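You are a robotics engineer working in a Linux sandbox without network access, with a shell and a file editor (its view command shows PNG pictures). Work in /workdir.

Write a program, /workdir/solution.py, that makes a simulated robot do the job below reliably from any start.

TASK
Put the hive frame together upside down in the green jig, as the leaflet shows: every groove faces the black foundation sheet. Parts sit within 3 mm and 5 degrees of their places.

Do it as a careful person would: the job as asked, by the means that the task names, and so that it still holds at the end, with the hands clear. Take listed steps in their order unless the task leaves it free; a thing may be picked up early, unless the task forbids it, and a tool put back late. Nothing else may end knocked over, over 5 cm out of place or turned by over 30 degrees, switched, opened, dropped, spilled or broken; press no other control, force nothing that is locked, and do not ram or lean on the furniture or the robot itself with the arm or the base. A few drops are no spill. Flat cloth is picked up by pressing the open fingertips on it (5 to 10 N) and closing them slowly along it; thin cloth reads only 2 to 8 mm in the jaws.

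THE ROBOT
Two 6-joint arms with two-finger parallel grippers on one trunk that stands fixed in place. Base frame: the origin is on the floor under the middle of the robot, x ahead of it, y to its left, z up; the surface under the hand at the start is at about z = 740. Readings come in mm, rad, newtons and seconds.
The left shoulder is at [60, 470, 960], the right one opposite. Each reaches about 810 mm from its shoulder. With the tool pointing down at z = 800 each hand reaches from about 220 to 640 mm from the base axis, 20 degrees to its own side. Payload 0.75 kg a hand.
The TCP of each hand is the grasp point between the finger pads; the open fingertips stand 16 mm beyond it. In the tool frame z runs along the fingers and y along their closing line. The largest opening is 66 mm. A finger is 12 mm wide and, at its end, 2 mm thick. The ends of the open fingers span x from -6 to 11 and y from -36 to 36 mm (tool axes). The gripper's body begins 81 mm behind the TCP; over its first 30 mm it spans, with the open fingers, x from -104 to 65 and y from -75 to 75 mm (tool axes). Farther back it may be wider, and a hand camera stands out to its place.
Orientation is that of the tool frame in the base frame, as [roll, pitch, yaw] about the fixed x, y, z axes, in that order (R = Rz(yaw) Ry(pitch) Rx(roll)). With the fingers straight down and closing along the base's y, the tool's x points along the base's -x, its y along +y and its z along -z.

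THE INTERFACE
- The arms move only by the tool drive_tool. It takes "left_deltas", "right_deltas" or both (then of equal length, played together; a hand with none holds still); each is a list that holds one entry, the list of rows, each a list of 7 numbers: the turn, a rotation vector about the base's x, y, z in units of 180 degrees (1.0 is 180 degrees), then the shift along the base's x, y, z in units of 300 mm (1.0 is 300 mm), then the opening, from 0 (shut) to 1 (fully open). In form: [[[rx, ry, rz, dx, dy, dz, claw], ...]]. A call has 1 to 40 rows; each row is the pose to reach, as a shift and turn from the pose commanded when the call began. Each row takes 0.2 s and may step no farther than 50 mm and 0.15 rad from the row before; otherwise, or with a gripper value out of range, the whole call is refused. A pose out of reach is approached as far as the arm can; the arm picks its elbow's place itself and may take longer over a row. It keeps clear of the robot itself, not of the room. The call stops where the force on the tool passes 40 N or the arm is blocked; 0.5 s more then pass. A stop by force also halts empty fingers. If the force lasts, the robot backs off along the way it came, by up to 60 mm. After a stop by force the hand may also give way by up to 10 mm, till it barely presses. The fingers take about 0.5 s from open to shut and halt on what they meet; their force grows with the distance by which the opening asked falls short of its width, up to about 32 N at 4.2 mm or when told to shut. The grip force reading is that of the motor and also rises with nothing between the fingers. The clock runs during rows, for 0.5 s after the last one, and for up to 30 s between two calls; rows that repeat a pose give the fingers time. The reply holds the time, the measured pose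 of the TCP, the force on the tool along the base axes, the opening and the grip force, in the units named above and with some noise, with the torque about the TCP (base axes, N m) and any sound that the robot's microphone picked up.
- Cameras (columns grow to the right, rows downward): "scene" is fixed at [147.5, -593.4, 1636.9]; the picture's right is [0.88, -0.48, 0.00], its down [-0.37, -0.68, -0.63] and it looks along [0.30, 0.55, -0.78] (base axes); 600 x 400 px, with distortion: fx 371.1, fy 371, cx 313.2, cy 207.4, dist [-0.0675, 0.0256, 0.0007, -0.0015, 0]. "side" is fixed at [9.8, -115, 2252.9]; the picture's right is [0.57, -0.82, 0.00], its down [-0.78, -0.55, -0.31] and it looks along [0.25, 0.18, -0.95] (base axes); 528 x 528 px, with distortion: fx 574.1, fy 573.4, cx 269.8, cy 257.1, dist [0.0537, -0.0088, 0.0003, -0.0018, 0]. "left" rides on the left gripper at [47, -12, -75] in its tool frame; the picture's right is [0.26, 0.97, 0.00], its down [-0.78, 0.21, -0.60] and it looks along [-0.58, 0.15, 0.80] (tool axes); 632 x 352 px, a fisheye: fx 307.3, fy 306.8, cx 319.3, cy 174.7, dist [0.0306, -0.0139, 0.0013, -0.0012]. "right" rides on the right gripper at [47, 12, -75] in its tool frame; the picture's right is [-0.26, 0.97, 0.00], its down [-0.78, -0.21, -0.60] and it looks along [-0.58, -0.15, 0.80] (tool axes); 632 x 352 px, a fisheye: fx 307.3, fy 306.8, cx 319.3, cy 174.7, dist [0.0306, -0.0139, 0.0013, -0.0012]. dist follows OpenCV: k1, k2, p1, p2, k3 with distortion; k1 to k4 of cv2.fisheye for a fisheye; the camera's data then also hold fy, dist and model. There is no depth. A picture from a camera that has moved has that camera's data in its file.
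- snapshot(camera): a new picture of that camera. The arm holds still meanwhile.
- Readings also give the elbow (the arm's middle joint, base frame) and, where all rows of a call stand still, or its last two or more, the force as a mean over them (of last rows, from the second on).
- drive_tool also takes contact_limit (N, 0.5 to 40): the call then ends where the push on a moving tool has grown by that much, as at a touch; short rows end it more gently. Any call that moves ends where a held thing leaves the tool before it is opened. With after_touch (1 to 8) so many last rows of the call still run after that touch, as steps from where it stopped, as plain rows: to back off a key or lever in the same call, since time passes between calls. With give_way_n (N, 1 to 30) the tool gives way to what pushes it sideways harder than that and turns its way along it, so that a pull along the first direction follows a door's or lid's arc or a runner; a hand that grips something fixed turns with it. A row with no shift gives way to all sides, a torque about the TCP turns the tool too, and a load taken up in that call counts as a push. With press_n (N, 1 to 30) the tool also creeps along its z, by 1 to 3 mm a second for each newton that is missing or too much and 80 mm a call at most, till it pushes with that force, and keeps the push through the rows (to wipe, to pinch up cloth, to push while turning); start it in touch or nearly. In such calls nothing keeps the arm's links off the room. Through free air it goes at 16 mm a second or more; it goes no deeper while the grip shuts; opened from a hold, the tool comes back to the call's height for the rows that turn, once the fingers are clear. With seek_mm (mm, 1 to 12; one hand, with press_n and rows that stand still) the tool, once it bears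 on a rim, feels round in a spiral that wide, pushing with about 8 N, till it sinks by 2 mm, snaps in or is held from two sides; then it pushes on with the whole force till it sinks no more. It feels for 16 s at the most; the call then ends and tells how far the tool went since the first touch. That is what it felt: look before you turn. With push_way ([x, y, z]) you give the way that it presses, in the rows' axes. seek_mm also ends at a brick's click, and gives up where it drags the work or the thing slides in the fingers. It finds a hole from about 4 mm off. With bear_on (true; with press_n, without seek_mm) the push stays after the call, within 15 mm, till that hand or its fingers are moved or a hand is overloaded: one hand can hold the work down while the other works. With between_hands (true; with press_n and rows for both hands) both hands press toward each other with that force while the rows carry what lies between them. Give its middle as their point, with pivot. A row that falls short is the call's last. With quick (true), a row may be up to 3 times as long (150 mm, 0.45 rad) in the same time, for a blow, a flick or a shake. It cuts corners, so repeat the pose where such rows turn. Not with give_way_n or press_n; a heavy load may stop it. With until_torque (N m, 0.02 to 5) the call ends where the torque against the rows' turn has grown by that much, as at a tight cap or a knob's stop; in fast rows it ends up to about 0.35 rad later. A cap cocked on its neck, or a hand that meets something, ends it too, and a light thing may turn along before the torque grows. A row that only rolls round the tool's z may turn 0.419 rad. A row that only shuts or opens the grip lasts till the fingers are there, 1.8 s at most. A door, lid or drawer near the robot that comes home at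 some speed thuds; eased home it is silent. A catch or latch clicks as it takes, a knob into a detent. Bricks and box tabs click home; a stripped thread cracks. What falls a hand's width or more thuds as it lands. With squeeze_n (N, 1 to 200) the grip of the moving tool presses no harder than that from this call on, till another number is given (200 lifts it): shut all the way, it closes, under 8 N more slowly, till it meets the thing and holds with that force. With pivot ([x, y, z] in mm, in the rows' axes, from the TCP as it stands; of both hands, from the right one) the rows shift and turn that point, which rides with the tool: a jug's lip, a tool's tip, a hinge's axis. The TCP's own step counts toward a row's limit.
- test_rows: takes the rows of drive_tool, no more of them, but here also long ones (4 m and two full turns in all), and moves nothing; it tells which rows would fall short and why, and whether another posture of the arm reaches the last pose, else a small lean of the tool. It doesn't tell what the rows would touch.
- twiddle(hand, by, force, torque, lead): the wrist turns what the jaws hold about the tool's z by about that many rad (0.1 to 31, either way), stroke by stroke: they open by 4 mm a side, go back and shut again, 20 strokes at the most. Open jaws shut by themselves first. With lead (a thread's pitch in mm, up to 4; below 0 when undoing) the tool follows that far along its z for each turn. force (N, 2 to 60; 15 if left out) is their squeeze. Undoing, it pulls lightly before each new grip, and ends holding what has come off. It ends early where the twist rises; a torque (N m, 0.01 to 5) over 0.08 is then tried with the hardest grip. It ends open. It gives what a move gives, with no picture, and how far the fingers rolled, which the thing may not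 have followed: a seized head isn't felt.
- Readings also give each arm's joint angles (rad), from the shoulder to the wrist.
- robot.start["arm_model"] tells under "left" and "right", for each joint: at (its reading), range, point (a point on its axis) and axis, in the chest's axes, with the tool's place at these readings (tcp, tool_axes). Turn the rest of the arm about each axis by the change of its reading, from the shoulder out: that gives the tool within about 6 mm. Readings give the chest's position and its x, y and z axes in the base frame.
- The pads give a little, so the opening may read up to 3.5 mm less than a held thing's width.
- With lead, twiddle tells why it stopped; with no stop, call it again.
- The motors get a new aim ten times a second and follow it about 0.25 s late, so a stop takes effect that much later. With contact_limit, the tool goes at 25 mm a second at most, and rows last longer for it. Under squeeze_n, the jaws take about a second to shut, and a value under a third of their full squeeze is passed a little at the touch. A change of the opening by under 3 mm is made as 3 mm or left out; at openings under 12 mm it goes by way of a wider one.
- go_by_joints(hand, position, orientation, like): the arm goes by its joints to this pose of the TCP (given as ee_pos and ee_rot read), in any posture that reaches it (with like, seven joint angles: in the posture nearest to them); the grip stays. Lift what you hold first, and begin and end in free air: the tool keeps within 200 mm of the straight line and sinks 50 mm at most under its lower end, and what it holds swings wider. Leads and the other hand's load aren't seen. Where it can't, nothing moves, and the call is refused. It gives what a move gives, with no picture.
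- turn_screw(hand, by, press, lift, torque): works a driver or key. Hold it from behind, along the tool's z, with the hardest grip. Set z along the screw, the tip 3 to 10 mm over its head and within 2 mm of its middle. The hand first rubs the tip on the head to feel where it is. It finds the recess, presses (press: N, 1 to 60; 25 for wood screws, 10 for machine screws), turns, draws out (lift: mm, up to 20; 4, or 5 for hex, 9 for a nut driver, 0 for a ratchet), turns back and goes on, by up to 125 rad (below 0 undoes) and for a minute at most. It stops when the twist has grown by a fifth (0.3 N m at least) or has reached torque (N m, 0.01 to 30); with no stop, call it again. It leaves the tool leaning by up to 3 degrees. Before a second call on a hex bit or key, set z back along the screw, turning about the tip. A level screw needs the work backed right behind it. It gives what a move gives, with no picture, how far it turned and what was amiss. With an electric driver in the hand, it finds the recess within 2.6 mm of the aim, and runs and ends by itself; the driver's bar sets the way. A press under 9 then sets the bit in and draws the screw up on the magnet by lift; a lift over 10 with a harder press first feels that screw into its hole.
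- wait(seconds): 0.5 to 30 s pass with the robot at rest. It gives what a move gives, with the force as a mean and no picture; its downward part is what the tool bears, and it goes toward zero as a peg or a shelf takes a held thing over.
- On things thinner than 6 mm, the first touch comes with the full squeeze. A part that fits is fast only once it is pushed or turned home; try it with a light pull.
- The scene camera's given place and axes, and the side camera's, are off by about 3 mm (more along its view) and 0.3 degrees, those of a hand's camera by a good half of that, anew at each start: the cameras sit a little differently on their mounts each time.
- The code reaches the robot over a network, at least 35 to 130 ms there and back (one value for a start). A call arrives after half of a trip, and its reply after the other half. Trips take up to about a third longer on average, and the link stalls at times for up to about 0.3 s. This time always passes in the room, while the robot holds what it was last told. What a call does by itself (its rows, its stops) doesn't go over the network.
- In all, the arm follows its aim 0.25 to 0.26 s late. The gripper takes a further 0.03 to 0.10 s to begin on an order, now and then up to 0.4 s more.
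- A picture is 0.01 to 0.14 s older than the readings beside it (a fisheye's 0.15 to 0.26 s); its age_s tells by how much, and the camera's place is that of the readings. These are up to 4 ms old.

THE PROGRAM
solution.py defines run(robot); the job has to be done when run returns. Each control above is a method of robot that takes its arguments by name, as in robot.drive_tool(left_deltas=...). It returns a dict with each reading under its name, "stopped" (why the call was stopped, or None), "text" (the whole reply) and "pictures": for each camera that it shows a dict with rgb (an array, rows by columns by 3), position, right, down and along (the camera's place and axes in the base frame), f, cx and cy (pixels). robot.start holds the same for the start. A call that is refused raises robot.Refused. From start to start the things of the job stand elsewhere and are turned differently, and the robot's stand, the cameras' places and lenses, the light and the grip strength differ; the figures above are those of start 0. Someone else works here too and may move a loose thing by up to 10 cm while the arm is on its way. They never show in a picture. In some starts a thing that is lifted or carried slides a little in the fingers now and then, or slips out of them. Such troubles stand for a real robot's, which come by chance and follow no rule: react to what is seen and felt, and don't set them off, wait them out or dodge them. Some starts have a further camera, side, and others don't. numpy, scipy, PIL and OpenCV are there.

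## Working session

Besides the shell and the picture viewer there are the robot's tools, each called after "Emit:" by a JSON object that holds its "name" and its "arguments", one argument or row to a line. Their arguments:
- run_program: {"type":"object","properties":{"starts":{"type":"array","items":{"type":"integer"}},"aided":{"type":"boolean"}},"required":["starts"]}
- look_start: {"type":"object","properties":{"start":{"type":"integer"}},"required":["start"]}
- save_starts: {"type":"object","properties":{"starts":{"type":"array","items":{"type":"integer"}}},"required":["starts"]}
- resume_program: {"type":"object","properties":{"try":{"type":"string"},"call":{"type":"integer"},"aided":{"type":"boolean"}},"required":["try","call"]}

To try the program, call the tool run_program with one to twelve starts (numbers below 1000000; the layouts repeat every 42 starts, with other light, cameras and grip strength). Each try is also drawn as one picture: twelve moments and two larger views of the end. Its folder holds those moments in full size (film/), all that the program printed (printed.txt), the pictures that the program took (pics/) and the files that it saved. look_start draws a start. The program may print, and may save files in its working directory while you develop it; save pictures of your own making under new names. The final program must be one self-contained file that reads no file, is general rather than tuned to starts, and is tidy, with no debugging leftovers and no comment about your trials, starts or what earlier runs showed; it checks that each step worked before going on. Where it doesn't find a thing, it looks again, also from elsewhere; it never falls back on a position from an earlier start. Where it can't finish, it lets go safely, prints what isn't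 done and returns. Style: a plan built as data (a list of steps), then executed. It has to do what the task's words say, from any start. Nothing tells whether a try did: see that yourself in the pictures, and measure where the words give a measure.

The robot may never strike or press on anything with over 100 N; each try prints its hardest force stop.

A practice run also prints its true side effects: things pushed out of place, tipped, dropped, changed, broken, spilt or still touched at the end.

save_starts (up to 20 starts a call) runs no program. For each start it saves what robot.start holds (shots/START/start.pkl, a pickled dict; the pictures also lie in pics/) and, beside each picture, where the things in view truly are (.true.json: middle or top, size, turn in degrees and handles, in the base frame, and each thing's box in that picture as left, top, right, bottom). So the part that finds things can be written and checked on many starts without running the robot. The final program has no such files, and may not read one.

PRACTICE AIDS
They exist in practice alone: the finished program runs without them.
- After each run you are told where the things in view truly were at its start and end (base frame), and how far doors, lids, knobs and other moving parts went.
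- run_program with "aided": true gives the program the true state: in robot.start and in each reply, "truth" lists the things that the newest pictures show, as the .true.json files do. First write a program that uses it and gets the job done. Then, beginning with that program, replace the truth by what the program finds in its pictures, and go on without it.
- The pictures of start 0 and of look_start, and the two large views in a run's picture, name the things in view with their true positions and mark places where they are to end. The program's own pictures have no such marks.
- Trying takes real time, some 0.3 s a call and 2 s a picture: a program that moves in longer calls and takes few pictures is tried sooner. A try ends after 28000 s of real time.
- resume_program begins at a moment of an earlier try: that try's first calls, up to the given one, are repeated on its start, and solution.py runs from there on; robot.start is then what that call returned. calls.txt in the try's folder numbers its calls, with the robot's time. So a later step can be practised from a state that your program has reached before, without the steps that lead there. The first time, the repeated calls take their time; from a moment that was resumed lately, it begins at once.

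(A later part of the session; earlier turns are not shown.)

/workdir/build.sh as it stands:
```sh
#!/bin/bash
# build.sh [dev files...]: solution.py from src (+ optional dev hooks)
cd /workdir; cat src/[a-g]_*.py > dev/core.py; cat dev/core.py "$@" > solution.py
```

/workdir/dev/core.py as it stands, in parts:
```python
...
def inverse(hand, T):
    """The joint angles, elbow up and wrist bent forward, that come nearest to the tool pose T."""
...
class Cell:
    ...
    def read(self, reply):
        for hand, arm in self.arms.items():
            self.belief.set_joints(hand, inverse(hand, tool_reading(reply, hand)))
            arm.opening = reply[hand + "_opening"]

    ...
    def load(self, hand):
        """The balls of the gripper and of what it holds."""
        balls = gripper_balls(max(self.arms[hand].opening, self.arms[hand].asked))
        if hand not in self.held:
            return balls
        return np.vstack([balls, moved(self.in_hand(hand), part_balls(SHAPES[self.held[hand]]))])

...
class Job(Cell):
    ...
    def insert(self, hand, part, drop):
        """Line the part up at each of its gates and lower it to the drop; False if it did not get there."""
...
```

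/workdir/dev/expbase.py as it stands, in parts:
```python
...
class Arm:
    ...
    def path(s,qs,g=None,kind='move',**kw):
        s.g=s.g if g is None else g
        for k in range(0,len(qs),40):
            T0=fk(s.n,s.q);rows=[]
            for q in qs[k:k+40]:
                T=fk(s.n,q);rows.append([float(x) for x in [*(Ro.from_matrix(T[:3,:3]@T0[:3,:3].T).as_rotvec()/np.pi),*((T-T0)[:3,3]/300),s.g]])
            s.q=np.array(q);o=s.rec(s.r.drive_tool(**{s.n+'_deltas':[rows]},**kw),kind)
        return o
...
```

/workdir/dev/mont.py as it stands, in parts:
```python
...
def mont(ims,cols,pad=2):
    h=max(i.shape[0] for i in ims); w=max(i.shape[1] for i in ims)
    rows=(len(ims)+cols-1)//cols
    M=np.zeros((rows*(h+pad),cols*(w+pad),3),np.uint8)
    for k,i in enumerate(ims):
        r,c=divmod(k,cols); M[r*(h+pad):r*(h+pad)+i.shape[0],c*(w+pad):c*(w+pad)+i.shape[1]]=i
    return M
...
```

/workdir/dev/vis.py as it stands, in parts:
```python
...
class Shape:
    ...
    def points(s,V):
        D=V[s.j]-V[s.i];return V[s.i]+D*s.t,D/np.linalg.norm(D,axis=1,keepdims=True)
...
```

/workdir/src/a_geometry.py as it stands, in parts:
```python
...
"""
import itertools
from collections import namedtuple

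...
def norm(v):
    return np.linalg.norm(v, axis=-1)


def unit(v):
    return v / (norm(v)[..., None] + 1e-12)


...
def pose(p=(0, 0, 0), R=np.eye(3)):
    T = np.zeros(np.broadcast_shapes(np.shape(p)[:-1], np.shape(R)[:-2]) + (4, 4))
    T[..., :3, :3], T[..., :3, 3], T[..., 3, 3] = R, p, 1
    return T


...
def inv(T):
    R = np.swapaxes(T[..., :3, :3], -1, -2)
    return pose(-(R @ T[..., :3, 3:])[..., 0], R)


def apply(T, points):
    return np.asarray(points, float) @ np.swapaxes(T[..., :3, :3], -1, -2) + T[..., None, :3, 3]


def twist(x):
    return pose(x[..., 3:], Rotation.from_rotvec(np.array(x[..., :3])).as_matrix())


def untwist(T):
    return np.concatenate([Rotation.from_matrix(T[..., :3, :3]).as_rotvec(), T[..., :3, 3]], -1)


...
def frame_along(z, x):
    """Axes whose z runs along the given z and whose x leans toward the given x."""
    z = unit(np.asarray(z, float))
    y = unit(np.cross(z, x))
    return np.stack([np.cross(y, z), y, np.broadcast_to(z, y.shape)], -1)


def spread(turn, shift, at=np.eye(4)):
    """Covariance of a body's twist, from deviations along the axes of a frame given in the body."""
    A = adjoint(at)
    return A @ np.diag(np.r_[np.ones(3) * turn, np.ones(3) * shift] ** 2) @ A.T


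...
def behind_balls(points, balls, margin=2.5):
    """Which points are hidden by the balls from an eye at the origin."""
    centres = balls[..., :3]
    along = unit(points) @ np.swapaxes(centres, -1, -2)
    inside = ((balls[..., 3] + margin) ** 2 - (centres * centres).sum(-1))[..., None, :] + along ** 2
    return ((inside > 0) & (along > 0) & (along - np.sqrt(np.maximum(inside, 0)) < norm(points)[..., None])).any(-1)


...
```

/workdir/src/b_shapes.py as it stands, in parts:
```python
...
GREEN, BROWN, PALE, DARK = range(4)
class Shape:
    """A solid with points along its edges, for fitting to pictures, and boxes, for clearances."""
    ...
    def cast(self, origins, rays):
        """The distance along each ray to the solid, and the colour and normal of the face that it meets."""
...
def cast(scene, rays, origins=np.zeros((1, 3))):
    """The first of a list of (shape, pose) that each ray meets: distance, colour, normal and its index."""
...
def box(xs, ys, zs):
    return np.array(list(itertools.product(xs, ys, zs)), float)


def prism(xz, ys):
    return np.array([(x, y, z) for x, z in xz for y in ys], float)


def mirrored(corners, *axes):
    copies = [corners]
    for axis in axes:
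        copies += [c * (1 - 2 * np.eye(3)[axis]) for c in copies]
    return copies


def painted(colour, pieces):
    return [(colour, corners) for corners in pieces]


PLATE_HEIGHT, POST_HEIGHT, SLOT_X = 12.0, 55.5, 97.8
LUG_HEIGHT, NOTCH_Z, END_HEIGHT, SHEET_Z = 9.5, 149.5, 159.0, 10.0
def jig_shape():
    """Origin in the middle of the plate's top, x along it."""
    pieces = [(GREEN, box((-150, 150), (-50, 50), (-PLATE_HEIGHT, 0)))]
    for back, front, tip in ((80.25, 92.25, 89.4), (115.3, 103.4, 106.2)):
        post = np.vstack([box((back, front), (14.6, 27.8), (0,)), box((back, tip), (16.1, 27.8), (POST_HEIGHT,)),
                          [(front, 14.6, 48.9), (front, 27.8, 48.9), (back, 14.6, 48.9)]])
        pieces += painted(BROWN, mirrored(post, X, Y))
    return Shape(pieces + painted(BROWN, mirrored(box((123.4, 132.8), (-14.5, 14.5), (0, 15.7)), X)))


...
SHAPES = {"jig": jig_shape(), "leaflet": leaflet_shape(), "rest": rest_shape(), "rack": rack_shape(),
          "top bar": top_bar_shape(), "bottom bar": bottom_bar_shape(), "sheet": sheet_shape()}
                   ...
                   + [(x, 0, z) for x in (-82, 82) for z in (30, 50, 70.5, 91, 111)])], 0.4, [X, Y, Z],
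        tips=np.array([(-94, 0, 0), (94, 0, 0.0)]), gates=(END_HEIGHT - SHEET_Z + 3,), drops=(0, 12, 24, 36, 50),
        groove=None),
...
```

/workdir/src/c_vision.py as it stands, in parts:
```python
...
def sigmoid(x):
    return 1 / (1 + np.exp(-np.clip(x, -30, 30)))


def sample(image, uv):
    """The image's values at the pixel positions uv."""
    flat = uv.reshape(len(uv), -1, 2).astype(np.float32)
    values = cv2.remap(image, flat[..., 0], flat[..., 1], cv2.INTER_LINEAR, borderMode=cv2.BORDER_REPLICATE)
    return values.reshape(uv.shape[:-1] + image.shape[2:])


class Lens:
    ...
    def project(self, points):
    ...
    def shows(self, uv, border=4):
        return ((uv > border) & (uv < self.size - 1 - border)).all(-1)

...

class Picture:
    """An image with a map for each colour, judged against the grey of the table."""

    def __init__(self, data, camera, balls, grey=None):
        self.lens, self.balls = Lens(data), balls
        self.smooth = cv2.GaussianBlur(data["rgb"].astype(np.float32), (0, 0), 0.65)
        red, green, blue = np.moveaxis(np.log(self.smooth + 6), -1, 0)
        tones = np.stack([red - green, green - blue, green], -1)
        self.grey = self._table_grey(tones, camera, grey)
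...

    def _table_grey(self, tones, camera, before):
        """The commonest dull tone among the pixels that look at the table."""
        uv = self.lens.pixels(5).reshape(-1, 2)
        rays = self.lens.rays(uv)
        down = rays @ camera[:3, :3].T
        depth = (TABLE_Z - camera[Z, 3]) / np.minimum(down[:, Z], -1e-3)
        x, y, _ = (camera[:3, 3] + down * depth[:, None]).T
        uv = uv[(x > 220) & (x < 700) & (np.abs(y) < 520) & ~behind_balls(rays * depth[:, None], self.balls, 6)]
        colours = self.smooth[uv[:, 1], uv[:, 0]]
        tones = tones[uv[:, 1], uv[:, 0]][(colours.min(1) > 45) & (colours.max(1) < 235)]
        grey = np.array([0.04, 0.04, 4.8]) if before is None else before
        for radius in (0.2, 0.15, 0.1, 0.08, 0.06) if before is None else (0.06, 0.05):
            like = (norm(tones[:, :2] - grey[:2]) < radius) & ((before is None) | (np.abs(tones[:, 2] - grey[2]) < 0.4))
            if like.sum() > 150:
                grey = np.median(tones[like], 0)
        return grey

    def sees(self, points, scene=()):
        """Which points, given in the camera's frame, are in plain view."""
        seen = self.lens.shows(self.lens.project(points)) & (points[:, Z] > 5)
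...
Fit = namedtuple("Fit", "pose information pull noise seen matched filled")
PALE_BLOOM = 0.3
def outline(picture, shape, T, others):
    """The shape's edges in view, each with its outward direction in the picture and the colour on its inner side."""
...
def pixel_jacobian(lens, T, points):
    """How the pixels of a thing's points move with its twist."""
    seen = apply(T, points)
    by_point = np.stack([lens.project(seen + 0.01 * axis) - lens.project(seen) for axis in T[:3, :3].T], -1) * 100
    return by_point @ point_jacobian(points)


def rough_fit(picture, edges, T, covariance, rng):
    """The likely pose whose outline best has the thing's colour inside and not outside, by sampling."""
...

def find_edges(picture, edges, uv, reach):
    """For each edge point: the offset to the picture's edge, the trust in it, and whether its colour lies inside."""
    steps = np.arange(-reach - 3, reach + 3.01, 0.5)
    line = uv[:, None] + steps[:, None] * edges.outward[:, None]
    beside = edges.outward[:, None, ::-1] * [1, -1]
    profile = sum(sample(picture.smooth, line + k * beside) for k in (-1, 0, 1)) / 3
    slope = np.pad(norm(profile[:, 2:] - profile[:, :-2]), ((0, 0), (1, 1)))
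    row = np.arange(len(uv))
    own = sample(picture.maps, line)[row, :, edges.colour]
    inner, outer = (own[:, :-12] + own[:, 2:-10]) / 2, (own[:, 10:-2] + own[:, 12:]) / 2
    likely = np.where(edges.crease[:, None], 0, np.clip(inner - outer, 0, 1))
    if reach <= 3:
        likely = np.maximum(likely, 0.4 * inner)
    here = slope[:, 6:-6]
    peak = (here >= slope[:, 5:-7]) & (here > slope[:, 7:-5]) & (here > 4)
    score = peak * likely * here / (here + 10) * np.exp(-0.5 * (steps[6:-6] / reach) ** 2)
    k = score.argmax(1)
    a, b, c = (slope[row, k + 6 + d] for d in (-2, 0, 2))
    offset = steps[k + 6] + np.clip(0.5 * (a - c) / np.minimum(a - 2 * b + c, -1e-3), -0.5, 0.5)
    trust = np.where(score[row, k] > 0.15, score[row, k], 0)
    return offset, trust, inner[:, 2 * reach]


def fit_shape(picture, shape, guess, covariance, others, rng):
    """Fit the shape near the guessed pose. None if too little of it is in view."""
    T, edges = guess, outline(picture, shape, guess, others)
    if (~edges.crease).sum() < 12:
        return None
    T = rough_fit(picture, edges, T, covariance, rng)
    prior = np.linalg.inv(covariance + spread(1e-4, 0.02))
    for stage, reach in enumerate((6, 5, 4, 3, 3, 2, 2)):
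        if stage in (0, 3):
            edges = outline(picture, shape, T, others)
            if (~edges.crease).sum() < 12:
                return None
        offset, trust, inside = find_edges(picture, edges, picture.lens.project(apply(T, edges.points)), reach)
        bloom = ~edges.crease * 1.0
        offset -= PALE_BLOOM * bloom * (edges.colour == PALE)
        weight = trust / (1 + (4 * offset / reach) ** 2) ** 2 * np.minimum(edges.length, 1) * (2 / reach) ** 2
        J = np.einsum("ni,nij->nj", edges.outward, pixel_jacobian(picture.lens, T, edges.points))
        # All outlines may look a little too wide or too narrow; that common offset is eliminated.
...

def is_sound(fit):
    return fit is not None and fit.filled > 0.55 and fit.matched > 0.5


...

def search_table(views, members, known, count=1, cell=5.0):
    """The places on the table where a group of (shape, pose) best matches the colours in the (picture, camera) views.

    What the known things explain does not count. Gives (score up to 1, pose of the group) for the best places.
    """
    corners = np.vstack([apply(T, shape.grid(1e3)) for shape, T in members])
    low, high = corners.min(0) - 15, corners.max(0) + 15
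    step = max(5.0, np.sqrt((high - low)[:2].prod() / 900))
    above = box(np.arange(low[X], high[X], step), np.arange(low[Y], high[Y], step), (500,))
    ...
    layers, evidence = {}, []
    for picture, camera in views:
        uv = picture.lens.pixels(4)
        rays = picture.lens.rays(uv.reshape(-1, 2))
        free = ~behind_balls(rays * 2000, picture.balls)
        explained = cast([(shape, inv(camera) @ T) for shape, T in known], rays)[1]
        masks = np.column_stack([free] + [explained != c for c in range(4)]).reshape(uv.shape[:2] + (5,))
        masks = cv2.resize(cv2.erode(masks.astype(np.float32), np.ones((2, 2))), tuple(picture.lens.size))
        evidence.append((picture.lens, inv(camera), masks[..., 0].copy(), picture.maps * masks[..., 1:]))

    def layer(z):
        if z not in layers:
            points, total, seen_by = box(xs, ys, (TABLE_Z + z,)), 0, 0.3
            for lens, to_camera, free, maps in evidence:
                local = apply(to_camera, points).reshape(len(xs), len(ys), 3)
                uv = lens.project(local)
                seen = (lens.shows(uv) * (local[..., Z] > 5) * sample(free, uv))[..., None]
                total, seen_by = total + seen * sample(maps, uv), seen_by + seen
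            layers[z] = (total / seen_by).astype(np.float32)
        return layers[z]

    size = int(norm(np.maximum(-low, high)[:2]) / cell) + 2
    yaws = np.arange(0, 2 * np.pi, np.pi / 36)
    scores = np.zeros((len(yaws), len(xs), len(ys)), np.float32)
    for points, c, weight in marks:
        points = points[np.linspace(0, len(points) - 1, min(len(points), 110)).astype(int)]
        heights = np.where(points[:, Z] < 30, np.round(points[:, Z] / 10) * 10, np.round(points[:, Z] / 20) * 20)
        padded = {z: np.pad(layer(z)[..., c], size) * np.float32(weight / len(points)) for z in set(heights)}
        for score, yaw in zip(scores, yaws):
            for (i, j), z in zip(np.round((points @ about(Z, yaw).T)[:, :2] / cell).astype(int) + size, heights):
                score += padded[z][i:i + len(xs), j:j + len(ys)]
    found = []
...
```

View /workdir/view/a.png

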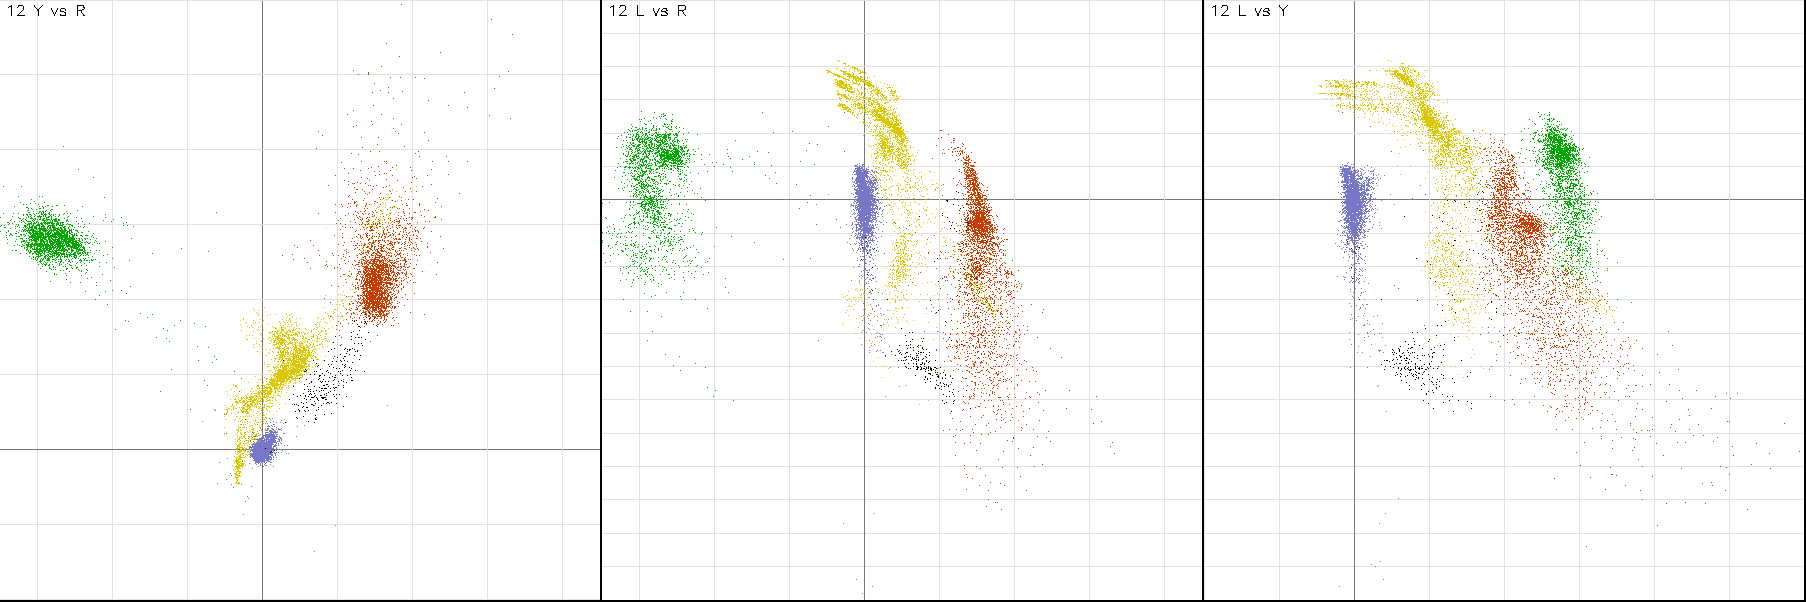

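```bash
cd /workdir; cat dev/exp8.py; python3 - <<'E'
import pickle,sys,glob
sys.path.insert(0,'dev')
from core import *
np.set_printoptions(precision=1,suppress=True,linewidth=200)
o=pickle.load(open('runs/014_start0/out.pkl','rb'))
for k,C,T,q in o:
    if k in('slow','down3','down8','up','same'): print(k,(T-C)[:3,3],(inverse('right',T)-inverse('right',C))*1000)
E
```

```text
import pickle
def run(robot):
    c=Cell(robot);c.surveyed=True;rng=np.random.default_rng(2);out=[]
    for h in HANDS: c.get_in_step(h)
    c.park("left")
    pts=np.array([(-105,0,0),(105,0,0.)])
    for z,p in (((.1,.6,-.8),(545,-20,930)),((1,0,-.6),(560,-120,900)),((0,1,-.3),(400,-30,960))):
        h="right";arm=c.arms[h];T0=pose(p,frame_along(z,UP));P=apply(inv(T0),np.array(p)+[(0,-105,-10),(0,105,-10)])
        c.go(h,c.belief.joints_for(h,lift(20)@T0))
        for mode in ("joint","shift"):
            for k in range(5):
                T=pose(T0[:3,3]+rng.uniform(-2,2,3),Rotation.from_rotvec(rng.uniform(-.012,.012,3)).as_matrix()@T0[:3,:3])
                q=inverse(h,T);way=np.sign(inverse(h,lift(-5)@T)-q)
                for it in range(4):
                    off=apply(c.belief.pose(h),P)-apply(T,P)
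                    if k==0 and it==0: cmd=q+way*arm.PLAY-arm.SAG*gravity_lever(h,q)
                    elif it==0: cmd=q+arm.command-c.belief.joints[h]
                    else: cmd=inverse(h,pose(-off.mean(0))@forward(h,arm.command))
                    back=cmd-way*(2.6*arm.PLAY+0.003+np.maximum(0,-way*(cmd-arm.command))*0)
                    if mode=="shift":
                        B=forward(h,back);C=forward(h,cmd);back=inverse(h,pose((B@lift(-HAND_LENGTH)-C@lift(-HAND_LENGTH))[:3,3])@C)
                    c.drive(h,[back,back,(back+cmd)/2,cmd,cmd])
                    off=apply(c.belief.pose(h),P)-apply(T,P)
                    w=Rotation.from_matrix(c.belief.pose(h)[:3,:3]@T[:3,:3].T).as_rotvec()*1e3
                    out.append((z,mode,k,it,off.mean(0),w,(c.belief.joints[h]-cmd)*1e3,way))
    pickle.dump(out,open("out.pkl","wb"))
same [-2.8 -2.6 -8.3] [ 0.9  6.6  9.3 10.2  3.3 -7. ]
same [-2.3 -2.5 -6.1] [ 1.1  4.4  7.3  9.5  5.9 -4.2]
same [-2.5 -2.2 -9.5] [ 1.  10.5  5.4 13.7  3.9 -9.7]
same [-1.3 -1.4 -7.2] [ 1.  10.6 -0.7 13.2  5.9 -8.3]
same [-1.4 -0.9 -4.7] [2.  6.2 1.7 5.7 5.6 0.4]
same [-0.7 -2.1 -5.6] [-1.2  6.4  3.6  4.9  1.7 -1.4]
slow [-2.6 -0.9 -6.3] [ 2.2  5.1  8.9 -0.2  0.2  2.2]
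slow [-2.2 -0.1 -5.4] [ 2.7  5.6  5.6 -0.1  0.7  4.3]
slow [-2.3 -0.3 -5.6] [ 2.9  5.8  6.1 -0.4  1.8  4.5]
slow [-2.7  0.3 -4.5] [4.2 3.7 6.4 0.2 2.3 4.7]
slow [-2.5 -0.8 -5.3] [ 2.6  3.9  8.6 -1.2  1.5  5.4]
slow [-2.7 -1.1 -6.1] [ 2.   3.9 10.2 -0.6 -0.2  3.5]
slow [-2.6 -1.7 -7.5] [ 1.2  6.1  9.1  5.   0.5 -3.2]
slow [-2.3 -0.7 -5.7] [ 1.9  4.5  9.  -3.5 -1.1  6.8]
down3 [-2.4 -1.7 -7. ] [ 1.   5.8  9.   2.3  0.6 -0.4]
down3 [-2.  -1.  -5.4] [ 1.5  4.8  7.3 -1.1  0.6  4.4]
down3 [-1.7 -0.9 -5.8] [ 1.2  6.4  5.8 -1.4  0.4  4.6]
down3 [-1.7 -0.8 -6.1] [ 1.6  7.7  4.6 -0.7  1.7  4.4]
down3 [-1.5 -1.  -5.7] [ 0.9  6.7  5.6 -3.1  0.5  5.8]
down3 [-1.6 -0.7 -5.1] [1.6 6.3 3.3 2.6 2.  0. ]
down3 [-1.4 -0.7 -4.8] [1.8 6.7 2.6 0.5 3.5 2.7]
down3 [-1.2 -0.7 -3.7] [ 0.7  3.7  4.6 -2.2 -0.1  5.2]
down3 [-1.3 -0.8 -4.5] [ 0.8  5.2  5.  -4.1  0.4  5.9]
down3 [-1.4 -0.6 -5.2] [ 1.7  7.5  3.4 -3.6  2.4  8.4]
down3 [-2.  -1.2 -4.5] [ 1.2  3.2  9.1 -6.6  0.4 10.3]
down3 [-2.2 -1.1 -4.3] [ 2.   3.1  7.8 -2.2  2.   4.8]
down3 [-1.9 -1.3 -4.5] [ 0.6  3.   8.9 -5.4 -0.9  7.3]
down3 [-2.3 -1.6 -5.7] [1.3 5.2 6.8 3.4 1.6 0.8]
up [ -5.1  -3.8 -26.1] [  0.5  32.9  20.5 -11.3  -6.7  14.8]
down8 [ -4.   -3.1 -16.1] [ 0.2 17.2 15.9 -1.5 -4.3  6. ]
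down8 [-2.9 -2.1 -7.2] [ 0.9  4.5 12.6 -1.2 -1.1  4.7]
down8 [-2.3 -2.2 -7. ] [ 0.2  5.7 10.9 -3.7 -0.6  8.6]
down8 [-2.2 -2.1 -6.3] [ 0.3  5.1  9.4 -0.9 -0.   4.1]
down8 [-2.2 -1.9 -6.4] [1.  6.5 7.1 1.5 1.9 0.5]
down8 [-2.1 -1.5 -5.4] [ 0.4  4.2  9.  -4.2 -1.7  6. ]
down8 [-2.3 -1.7 -6.3] [1.1 6.5 6.8 1.3 0.9 1.1]
down8 [-2.9 -2.4 -7.1] [ 0.5  5.6 10.9 -0.8 -1.1  3.3]
```

```bash
cd /workdir; cp -r src /workdir/dev/src_v1; python3 - <<'E'
import re
def sub(f,a,b,n=1):
    s=open(f).read(); assert s.count(a)>=1,(f,a); assert n!=1 or s.count(a)==1,(f,a,s.count(a)); open(f,'w').write(s.replace(a,b))
f='src/a_geometry.py'
sub(f,"import itertools\n","import copy\nimport itertools\n")
f='src/b_shapes.py'
sub(f,"PLATE_HEIGHT, POST_HEIGHT, SLOT_X = 12.0, 55.5, 97.8","PLATE_HEIGHT, POST_HEIGHT, SLOT_X = 14.0, 53.5, 97.8")
sub(f,"[(front, 14.6, 48.9), (front, 27.8, 48.9), (back, 14.6, 48.9)]","[(front, 14.6, 47), (front, 27.8, 47), (back, 14.6, 47)]")
sub(f,"    return Shape(pieces + painted(BROWN, mirrored(box((123.4, 132.8), (-14.5, 14.5), (0, 15.7)), X)))",
"    stop = prism([(121.3, 0), (132.8, 0), (132.8, 13.7), (123.4, 13.7), (121.3, 8)], (-14.5, 14.5))\n    return Shape(pieces + painted(BROWN, mirrored(stop, X)))")
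sub(f,"gates=(END_HEIGHT - SHEET_Z + 3,)","gates=(END_HEIGHT - SHEET_Z + 4,)")
f='src/c_vision.py'
s=open(f).read()
a=s.index("class Picture:"); b=s.index("    def _table_grey")
s=s[:a]+'''class View:
    """A lens and the balls, in the camera's frame, that stand in its way."""

    def __init__(self, lens, balls):
        self.lens, self.balls = lens, balls

    def sees(self, points, scene=()):
        """Which points, given in the camera's frame, are in plain view."""
        seen = self.lens.shows(self.lens.project(points)) & (points[:, Z] > 5)
        seen[seen] = ~behind_balls(points[seen], self.balls)
        seen[seen] = cast(scene, unit(points[seen]))[0] > norm(points[seen]) - 0.4
        return seen


class Picture(View):
    """An image with a map for each colour, judged against the grey of the table."""

    # In the shade, pale wood may look brown and brown wood dark; the dark sheet may shine brownish.
    LOOKS_LIKE = np.float32([[1, 0, 0, 0], [0, 1, 0.45, 0.2], [0, 0, 1, 0], [0, 0.3, 0, 1]])

    def __init__(self, data, camera, balls, grey=None):
        super().__init__(Lens(data), balls)
        self.smooth = cv2.GaussianBlur(data["rgb"].astype(np.float32), (0, 0), 0.65)
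        red, green, blue = np.moveaxis(np.log(self.smooth + 6), -1, 0)
        tones = np.stack([red - green, green - blue, green], -1)
        self.grey = self._table_grey(tones, camera, grey)
        redder, yellower, lighter = np.moveaxis(tones - self.grey, -1, 0)
        green = sigmoid((-redder - 0.17) / 0.04) * sigmoid((yellower - 0.1) / 0.05)
        brown = sigmoid((redder - 0.21) / 0.04) * sigmoid((yellower - 0.27) / 0.05) * sigmoid((lighter + 1.5) / 0.15)
        rest = (1 - green) * (1 - brown)
        pale = rest * np.maximum(sigmoid((yellower - 0.13) / 0.03) * sigmoid((lighter + 0.66) / 0.08),
                                 sigmoid((lighter - 0.42) / 0.05))
        self.colours = np.stack([green, brown, pale, rest * sigmoid((-lighter - 0.62) / 0.1)], -1).astype(np.float32)
        self.maps = self.colours @ self.LOOKS_LIKE

'''+s[b:]
a=s.index('''        return grey

    def sees'''); b=s.index("# -----",a)
s=s[:a]+"        return grey\n\n\n"+s[b:]
a=s.index("def find_edges"); b=s.index("def is_sound")
s=s[:a]+'''def find_edges(picture, edges, uv, reach):
    """For each edge point: the offset to the picture's edge, the trust in it, and whether its colour lies inside."""
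    steps = np.arange(-reach - 3, reach + 3.01, 0.5)
    line = uv[:, None] + steps[:, None] * edges.outward[:, None]
    beside = edges.outward[:, None, ::-1] * [1, -1]
    strips = [sample(picture.smooth, line + k * beside) for k in (-1, 0, 1)]
    profile = sum(strips) / 3
    slope = np.pad(norm(profile[:, 2:] - profile[:, :-2]), ((0, 0), (1, 1)))
    row = np.arange(len(uv))
    own = sample(picture.maps, line)[row, :, edges.colour]
    inner, outer = (own[:, :-12] + own[:, 2:-10]) / 2, (own[:, 10:-2] + own[:, 12:]) / 2
    possible = np.minimum(inner / 0.4, 1)
    likely = np.where(edges.crease[:, None], 0, np.maximum(inner - outer, 0.25 * possible))
    if reach <= 3:
        likely = np.maximum(likely, 0.45 * possible)
    here = slope[:, 6:-6]
    peak = (here >= slope[:, 5:-7]) & (here > slope[:, 7:-5]) & (here > 4)
    parallel = here ** 2 / (here ** 2 + norm(strips[2] - strips[0])[:, 6:-6] ** 2 + 1e-6)
    score = peak * likely * parallel * here / (here + 10) * np.exp(-0.5 * (steps[6:-6] / reach) ** 2)
    k = score.argmax(1)
    a, b, c = (slope[row, k + 6 + d] for d in (-2, 0, 2))
    offset = steps[k + 6] + np.clip(0.5 * (a - c) / np.minimum(a - 2 * b + c, -1e-3), -0.5, 0.5)
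    trust = np.where(score[row, k] > 0.12, score[row, k], 0)
    return offset, trust, possible[:, 2 * reach]


def edge_information(lens, T, edges, weight, offset):
    """What offsets of the edges tell about the twist. That the whole outline may look a bit wide or narrow is allowed for."""
    J = np.einsum("ni,nij->nj", edges.outward, pixel_jacobian(lens, T, edges.points))
    J = np.column_stack([J, ~edges.crease, offset])
    sums = J.T @ (J * (weight * np.minimum(edges.length, 1))[:, None])
    sums -= np.outer(sums[6], sums[6]) / (sums[6, 6] + 1 / 0.3 ** 2)
    return sums[:6, :6], sums[:6, 7]


def fit_noise(T, edges):
    """The part of a fit's error that more edge points don't average out."""
    centre = edges.points.mean(0)
    sight = centre - inv(T)[:3, 3]
    return spread(0.003, 0.1 + norm(sight) * np.array([0.0006, 0.0006, 0.004]),
                  pose(centre, frame_along(sight, [0.31, 0.57, 0.76])))


def too_few(edges):
    return np.minimum(edges.length, 1)[~edges.crease].sum() < 12


def fit_shape(picture, shape, guess, covariance, others, rng):
    """Fit the shape near the guessed pose. None if too little of it is in view."""
    T, edges = guess, outline(picture, shape, guess, others)
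    if too_few(edges):
        return None
    T = rough_fit(picture, edges, T, covariance, rng)
    prior = np.linalg.inv(covariance + spread(1e-4, 0.02))
    for stage, reach in enumerate((6, 5, 4, 3, 3, 2, 2)):
        if stage in (0, 3):
            edges = outline(picture, shape, T, others)
            if too_few(edges):
                return None
        offset, trust, inside = find_edges(picture, edges, picture.lens.project(apply(T, edges.points)), reach)
        offset -= PALE_BLOOM * (~edges.crease & (edges.colour == PALE))
        weight = trust / (1 + (4 * offset / reach) ** 2) ** 2 * (2 / reach) ** 2
        information, pull = edge_information(picture.lens, T, edges, weight, offset)
        step = np.linalg.solve(information + prior, pull - prior @ untwist(inv(guess) @ T))
        T, pull = T @ twist(step), pull - information @ step
    rim = np.minimum(edges.length, 1) * ~edges.crease
    matched = (trust > 0) & (np.abs(offset) < 1.2)
    return Fit(T, information, pull, fit_noise(T, edges), rim.sum(), matched @ rim / rim.sum(), inside @ rim / rim.sum())


'''+s[b:]
s=s.replace("def search_table(views, members, known, count=1, cell=5.0):","def search_table(views, members, known, yaws, count=1, cell=5.0):")
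s=s.replace("    yaws = np.arange(0, 2 * np.pi, np.pi / 36)\n","")
s=s.replace("picture.maps * masks[..., 1:]","picture.colours * masks[..., 1:]")
open(f,'w').write(s)
E
./build.sh dev/hooks.py
cat > dev/refit.py <<'E'
"""refit.py run ids... : redo the fits of a run's pictures from their priors with the present code"""
import sys;sys.path.insert(0,'/workdir/dev')
from ov import *
np.set_printoptions(precision=1,suppress=True,linewidth=200)
def refit(e,rng=np.random.default_rng(0)):
    p=Picture(e['data'],e['eye'],e['balls'],e['grey']);out=[]
    for name,r,fs in e['fits']:
        if not any(fs): continue
        poses=e['after'];T,cov=e['before'][name]
        f=fit_shape(p,SHAPES[name],T,cov+spread(.003,1.),[(SHAPES[m],U) for m,U in poses.items() if m!=name],rng)
        out.append((name,r,fs,f))
    return out
if __name__=='__main__':
    L=load(sys.argv[1])
    for i in map(int,sys.argv[2:]) if sys.argv[2:] else range(len(L)):
        for name,r,fs,f in refit(L[i]):
            o=next(x for x in fs if x)[0];m=[SHAPES[name].middle]
            print(i,L[i]['cam'],name,r,f"old m{o[5]:.2f} f{o[6]:.2f}",f and f"new n{f.seen:.0f} m{f.matched:.2f} f{f.filled:.2f} {(apply(f.pose,m)-apply(o[0],m))[0]}")
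E
python3 dev/refit.py 12
```

```text
Traceback (most recent call last):
  File "/workdir/dev/refit.py", line 16, in <module>
    for name,r,fs,f in refit(L[i]):
                       ~~~~~^^^^^^
  File "/workdir/dev/refit.py", line 9, in refit
    poses=e['after'];T,cov=e['before'][name]
                           ~~~~~~~~~~~^^^^^^
KeyError: 'jig'
```

```bash
cd /workdir; sed -i "s/if not any(fs): continue/if not any(fs) or name not in e['before']: continue/" dev/refit.py; python3 dev/refit.py 12
```

```text
4 left jig True old m0.87 f0.84 new n496 m0.78 f0.93 [ 0.3  0.4 -0.5]
5 left jig True old m0.86 f0.79 new n136 m0.83 f0.92 [-0.8  0.1 -0.1]
6 left jig False old m0.24 f0.32 new n212 m0.23 f0.36 [-1.4  0.  -0.1]
7 right jig True old m0.90 f0.83 new n485 m0.87 f0.97 [-0.1 -0.4 -0.8]
8 right jig True old m0.86 f0.73 new n180 m0.82 f0.87 [ 0.2 -0.2 -0.6]
12 right jig True old m0.91 f0.79 new n200 m0.89 f0.96 [-0.2  0.3 -0.7]
12 right top bar True old m0.63 f0.94 new n227 m0.61 f1.00 [0.2 0.1 0.1]
12 right rest True old m0.77 f0.68 new n249 m0.65 f0.75 [-0.  -0.   0.3]
12 right bottom bar True old m0.58 f0.93 new n180 m0.54 f0.99 [-2.8 -0.4  0.9]
13 right top bar True old m0.58 f0.60 new n194 m0.88 f1.00 [0.2 0.  0.3]
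13 right rest True old m0.73 f0.71 new n56 m0.63 f0.98 [0.4 0.4 0. ]
13 right bottom bar True old m0.71 f0.81 new n94 m0.71 f1.00 [ 0.  0. -0.]
14 right jig True old m0.86 f0.74 new n188 m0.83 f0.92 [-0.  0. -1.]
14 right top bar True old m0.93 f0.97 new n201 m0.96 f1.00 [ 0.  -0.   0.1]
14 right rest True old m0.91 f0.74 new n174 m0.83 f0.97 [0.2 0.1 0.6]
14 right bottom bar True old m0.53 f0.93 new n157 m0.55 f1.00 [ 0.  -0.4 -0.1]
15 right top bar True old m0.95 f0.90 new n134 m0.97 f1.00 [-0.  -0.1 -0.1]
15 right rest True old m0.95 f0.77 new n91 m0.92 f0.99 [0.1 0.  0.1]
15 right bottom bar True old m0.90 f0.79 new n32 m0.94 f1.00 [ 1.9  0.4 -1.2]
16 left jig True old m0.84 f0.77 new n561 m0.89 f0.97 [-0.5  0.1 -0.4]
16 left top bar True old m0.81 f0.82 new n182 m0.81 f0.99 [-0.  -0.3  1.2]
17 left jig True old m0.83 f0.73 new n341 m0.85 f0.96 [ 1.3  0.6 -0.2]
17 left top bar True old m0.89 f0.87 new n120 m0.85 f1.00 [ 0.1 -0.2  0.9]
18 left jig True old m0.89 f0.79 new n381 m0.86 f0.95 [ 0.9  0.2 -0.2]
18 left top bar True old m0.79 f0.85 new n121 m0.72 f1.00 [ 0.  -0.   0.2]
19 left jig True old m0.76 f0.61 new n420 m0.79 f0.91 [-0.1  0.2 -0.1]
19 left top bar None old m0.39 f0.78 new n92 m0.51 f1.00 [ 0.  -0.8  0. ]
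20 left jig True old m0.79 f0.63 new n371 m0.80 f0.90 [-0.1  0.2 -0.1]
20 left top bar True old m0.77 f0.79 new n128 m0.78 f1.00 [-0.1 -0.1  0. ]
21 left jig True old m0.80 f0.64 new n364 m0.81 f0.90 [-0.1  0.3 -0.1]
21 left top bar True old m0.82 f0.81 new n133 m0.78 f1.00 [ 0.  -0.   0.1]
22 left jig True old m0.76 f0.60 new n416 m0.80 f0.90 [-0.1  0.2 -0.1]
22 left top bar True old m0.75 f0.73 new n77 m0.73 f0.99 [-0.1 -0.1  0.1]
23 left jig True old m0.78 f0.61 new n398 m0.81 f0.90 [-0.1  0.2 -0.1]
23 left top bar True old m0.82 f0.80 new n105 m0.75 f1.00 [-0.1 -0.   0.1]
24 left jig False old m0.61 f0.50 new n291 m0.68 f0.87 [-0.2  0.3 -0.2]
24 left top bar True old m0.80 f0.68 new n124 m0.87 f0.92 [ 0.1  0.  -0.1]
25 left jig None old m0.62 f0.51 new n291 m0.65 f0.86 [-0.2  0.3 -0.2]
25 left top bar True old m0.79 f0.69 new n126 m0.84 f0.92 [ 0.2  0.1 -0.1]
26 left jig True old m0.88 f0.83 new n416 m0.90 f0.96 [ 0.8 -0.2 -0.4]
26 left top bar True old m0.97 f0.94 new n100 m0.96 f1.00 [-0.1 -0.1  0.5]
26 left rest True old m0.93 f0.81 new n28 m0.96 f1.00 [ 0.1 -0.1  0.2]
26 left bottom bar True old m0.47 f0.87 None
27 left jig True old m0.84 f0.83 new n315 m0.72 f0.97 [-1.  -0.4 -0.3]
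27 left top bar True old m0.95 f0.93 new n107 m0.95 f0.98 [-0.1 -0.1  0.4]
28 left jig True old m0.73 f0.74 new n311 m0.73 f0.98 [-1.  -0.4 -0.1]
28 left top bar True old m0.95 f0.93 new n108 m0.94 f0.97 [-0.  -0.1  0.2]
29 left end bar A True old m0.86 f0.81 new n145 m0.89 f0.99 [-0.1 -0.1 -0.3]
29 left rack True old m0.76 f0.75 new n114 m0.87 f0.99 [-0.4 -0.4 -0.3]
29 left end bar B True old m0.68 f0.73 new n71 m0.68 f1.00 [-0.3 -0.   0. ]
29 left sheet True old m0.99 f0.76 new n112 m1.00 f1.00 [-0.2  0.   0.3]
30 left end bar A False old m0.18 f0.25 new n87 m0.77 f1.00 [ 0.  -0.   0.3]
30 left rack True old m0.79 f0.78 new n150 m0.80 f0.99 [ 0.  -0.1  0.2]
30 left end bar B None old m0.69 f0.52 new n67 m0.87 f1.00 [-0.3  0.  -0.1]
30 left sheet None old m0.46 f0.42 new n57 m0.54 f0.64 [-0.3 -0.1 -0.5]
```

```bash
cd /workdir; cat > dev/resid.py <<'E'
"""resid.py run scale cols id:name ... : fitted edges coloured by offset (green ok, red outward, blue inward, black none)"""
import sys;sys.path.insert(0,'/workdir/dev')
from refit import *
L=load(sys.argv[1]);sc=float(sys.argv[2]);ims=[]
for a in sys.argv[4:]:
    i,name=a.split(':');name=name.replace('_',' ');e=L[int(i)];p=Picture(e['data'],e['eye'],e['balls'],e['grey'])
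    f=[x for x in refit(e) if x[0]==name][0][3]
    ed=outline(p,SHAPES[name],f.pose,[(SHAPES[m],U) for m,U in e['after'].items() if m!=name]);uv=p.lens.project(apply(f.pose,ed.points))
    off,tr,_=find_edges(p,ed,uv,3)
    im=cv2.resize(e['data']['rgb'][:,:,::-1].copy(),None,fx=sc,fy=sc,interpolation=cv2.INTER_CUBIC)
    P=lambda x:tuple(((x+.5)*sc-.5).round().astype(int).tolist())
    for u,o,t,n in zip(uv,off,tr,ed.outward):
        if t>0: cv2.line(im,P(u),P(u+o*n),(0,0,255) if o>1.2 else (255,0,0) if o<-1.2 else (0,255,0),1)
        cv2.circle(im,P(u),1,(255,0,255) if t>0 else (0,0,0),-1)
    r=(tr>0)&~ed.crease;print(a,'offset pct',np.percentile(off[r],[10,25,50,75,90]).round(2).tolist())
    lo=np.maximum((uv.min(0)-10)*sc,0).astype(int);hi=((uv.max(0)+10)*sc).astype(int);ims.append(im[lo[1]:hi[1],lo[0]:hi[0]].copy())
cv2.imwrite('view/a.png',mont(ims,int(sys.argv[3])))
E
python3 dev/resid.py 12 4 4 12:top_bar 12:bottom_bar 6:jig 14:bottom_bar
```

```text
12:top_bar offset pct [-2.18, -1.92, 0.04, 0.45, 0.59]
12:bottom_bar offset pct [-2.64, -2.42, -0.13, 0.3, 0.5]
6:jig offset pct [-1.65, -0.94, -0.15, 0.02, 0.38]
14:bottom_bar offset pct [-2.65, -2.47, 0.17, 0.47, 0.55]
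```

View /workdir/view/a.png

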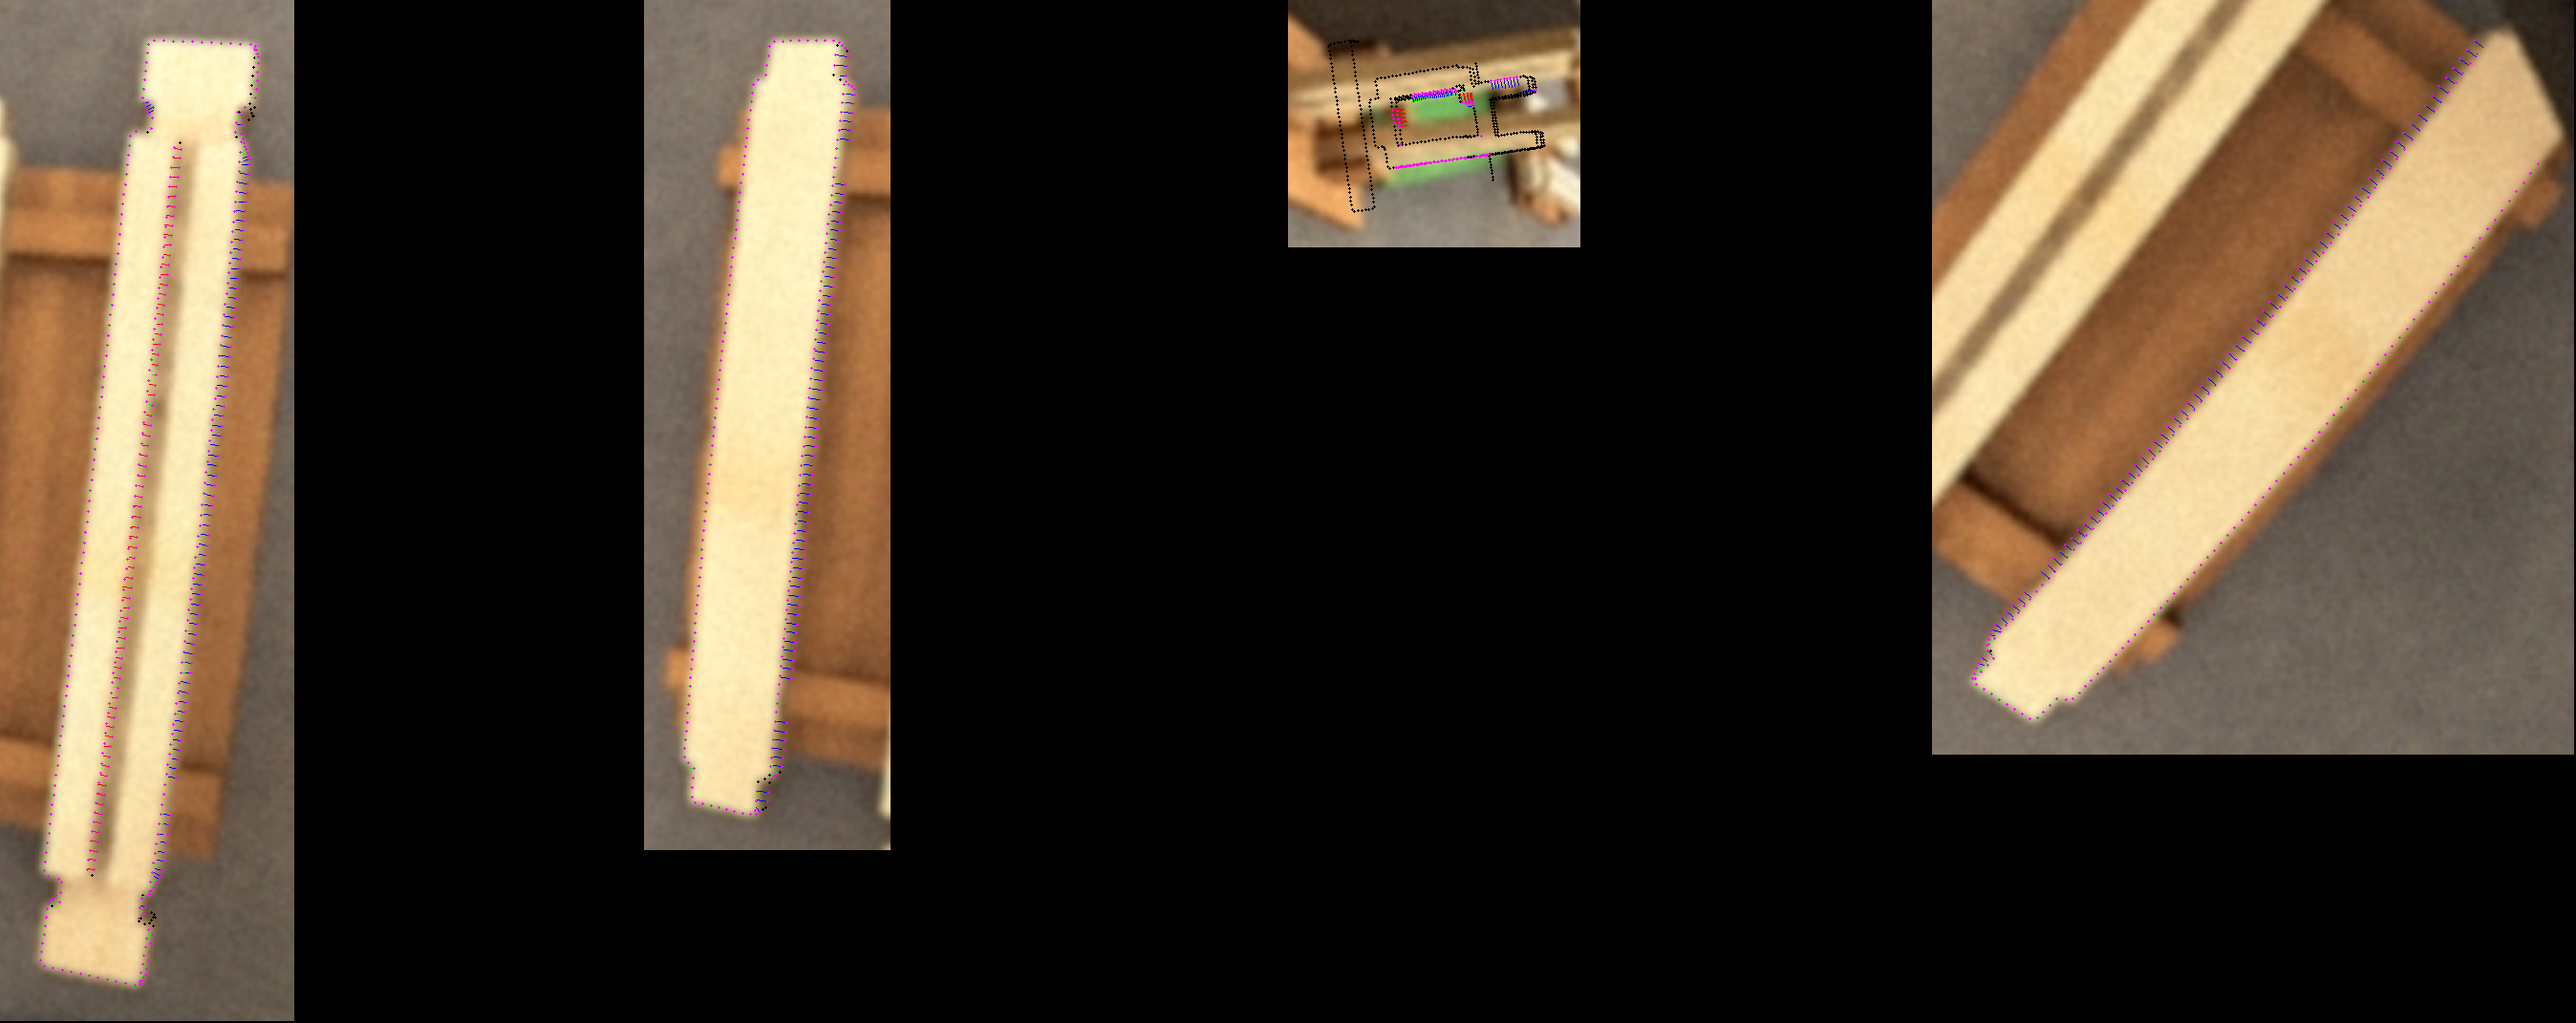

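```bash
cd /workdir; python3 - <<'E'
import sys;sys.path.insert(0,'/workdir/dev')
from refit import *
np.set_printoptions(precision=2,suppress=True,linewidth=220)
L=load(12)
for i in (12,14):
    e=L[i];name='bottom bar';p=Picture(e['data'],e['eye'],e['balls'],e['grey'])
    f=[x for x in refit(e) if x[0]==name][0][3]
    ed=outline(p,SHAPES[name],f.pose,[(SHAPES[m],U) for m,U in e['after'].items() if m!=name]);uv=p.lens.project(apply(f.pose,ed.points))
    off,tr,_=find_edges(p,ed,uv,3)
    print('eye in bar',inv(f.pose)[:3,3], 'tilt',np.degrees((e['eye']@f.pose)[2,:3]))
    for k in np.flatnonzero(np.abs(ed.points[:,0]-1)<1.3):
        st=np.arange(-5,5.1,.5);pr=sample(p.smooth,(uv[k]+st[:,None]*ed.outward[k])[None])[0]
        print(ed.points[k],ed.crease[k],off[k].round(2),tr[k].round(2));print('  ',pr[:,1].round().astype(int))
E
```

```text
eye in bar [   3.88 -114.35  291.64] tilt [ 0.15 -0.05 57.3 ]
[  1.25 -12.6    9.5 ] True -3.5 0.0
   [130 144 161 178 196 209 220 227 231 233 234 235 235 236 237 237 237 236 235 234 233]
[ 1.25 12.6   9.5 ] False -2.31 0.27
   [231 228 220 209 193 173 155 137 123 112 105 100  97  95  94  95  95  95  95  96  97]
[  1.25 -12.6    0.  ] False 0.42 0.38
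   [236 236 235 235 234 233 230 226 216 205 187 170 154 137 125 114 106  98  93  89  87]
eye in bar [-68.68 -72.56 248.91] tilt [-0.11 -0.01 57.3 ]
[  1.25 -12.6    9.5 ] True -0.29 0.37
   [ 87  87  87  87  87  90  98 109 124 141 159 176 191 200 208 213 216 217 219 220 221]
[ 1.25 12.6   9.5 ] False 0.53 0.37
   [212 212 212 212 213 214 213 208 201 189 174 157 141 126 115 106 100  95  92  88  85]
[  1.25 -12.6    0.  ] False -2.45 0.26
   [212 205 196 184 170 156 141 128 116 106  99  94  90  88  88  88  89  90  91  91  91]
```

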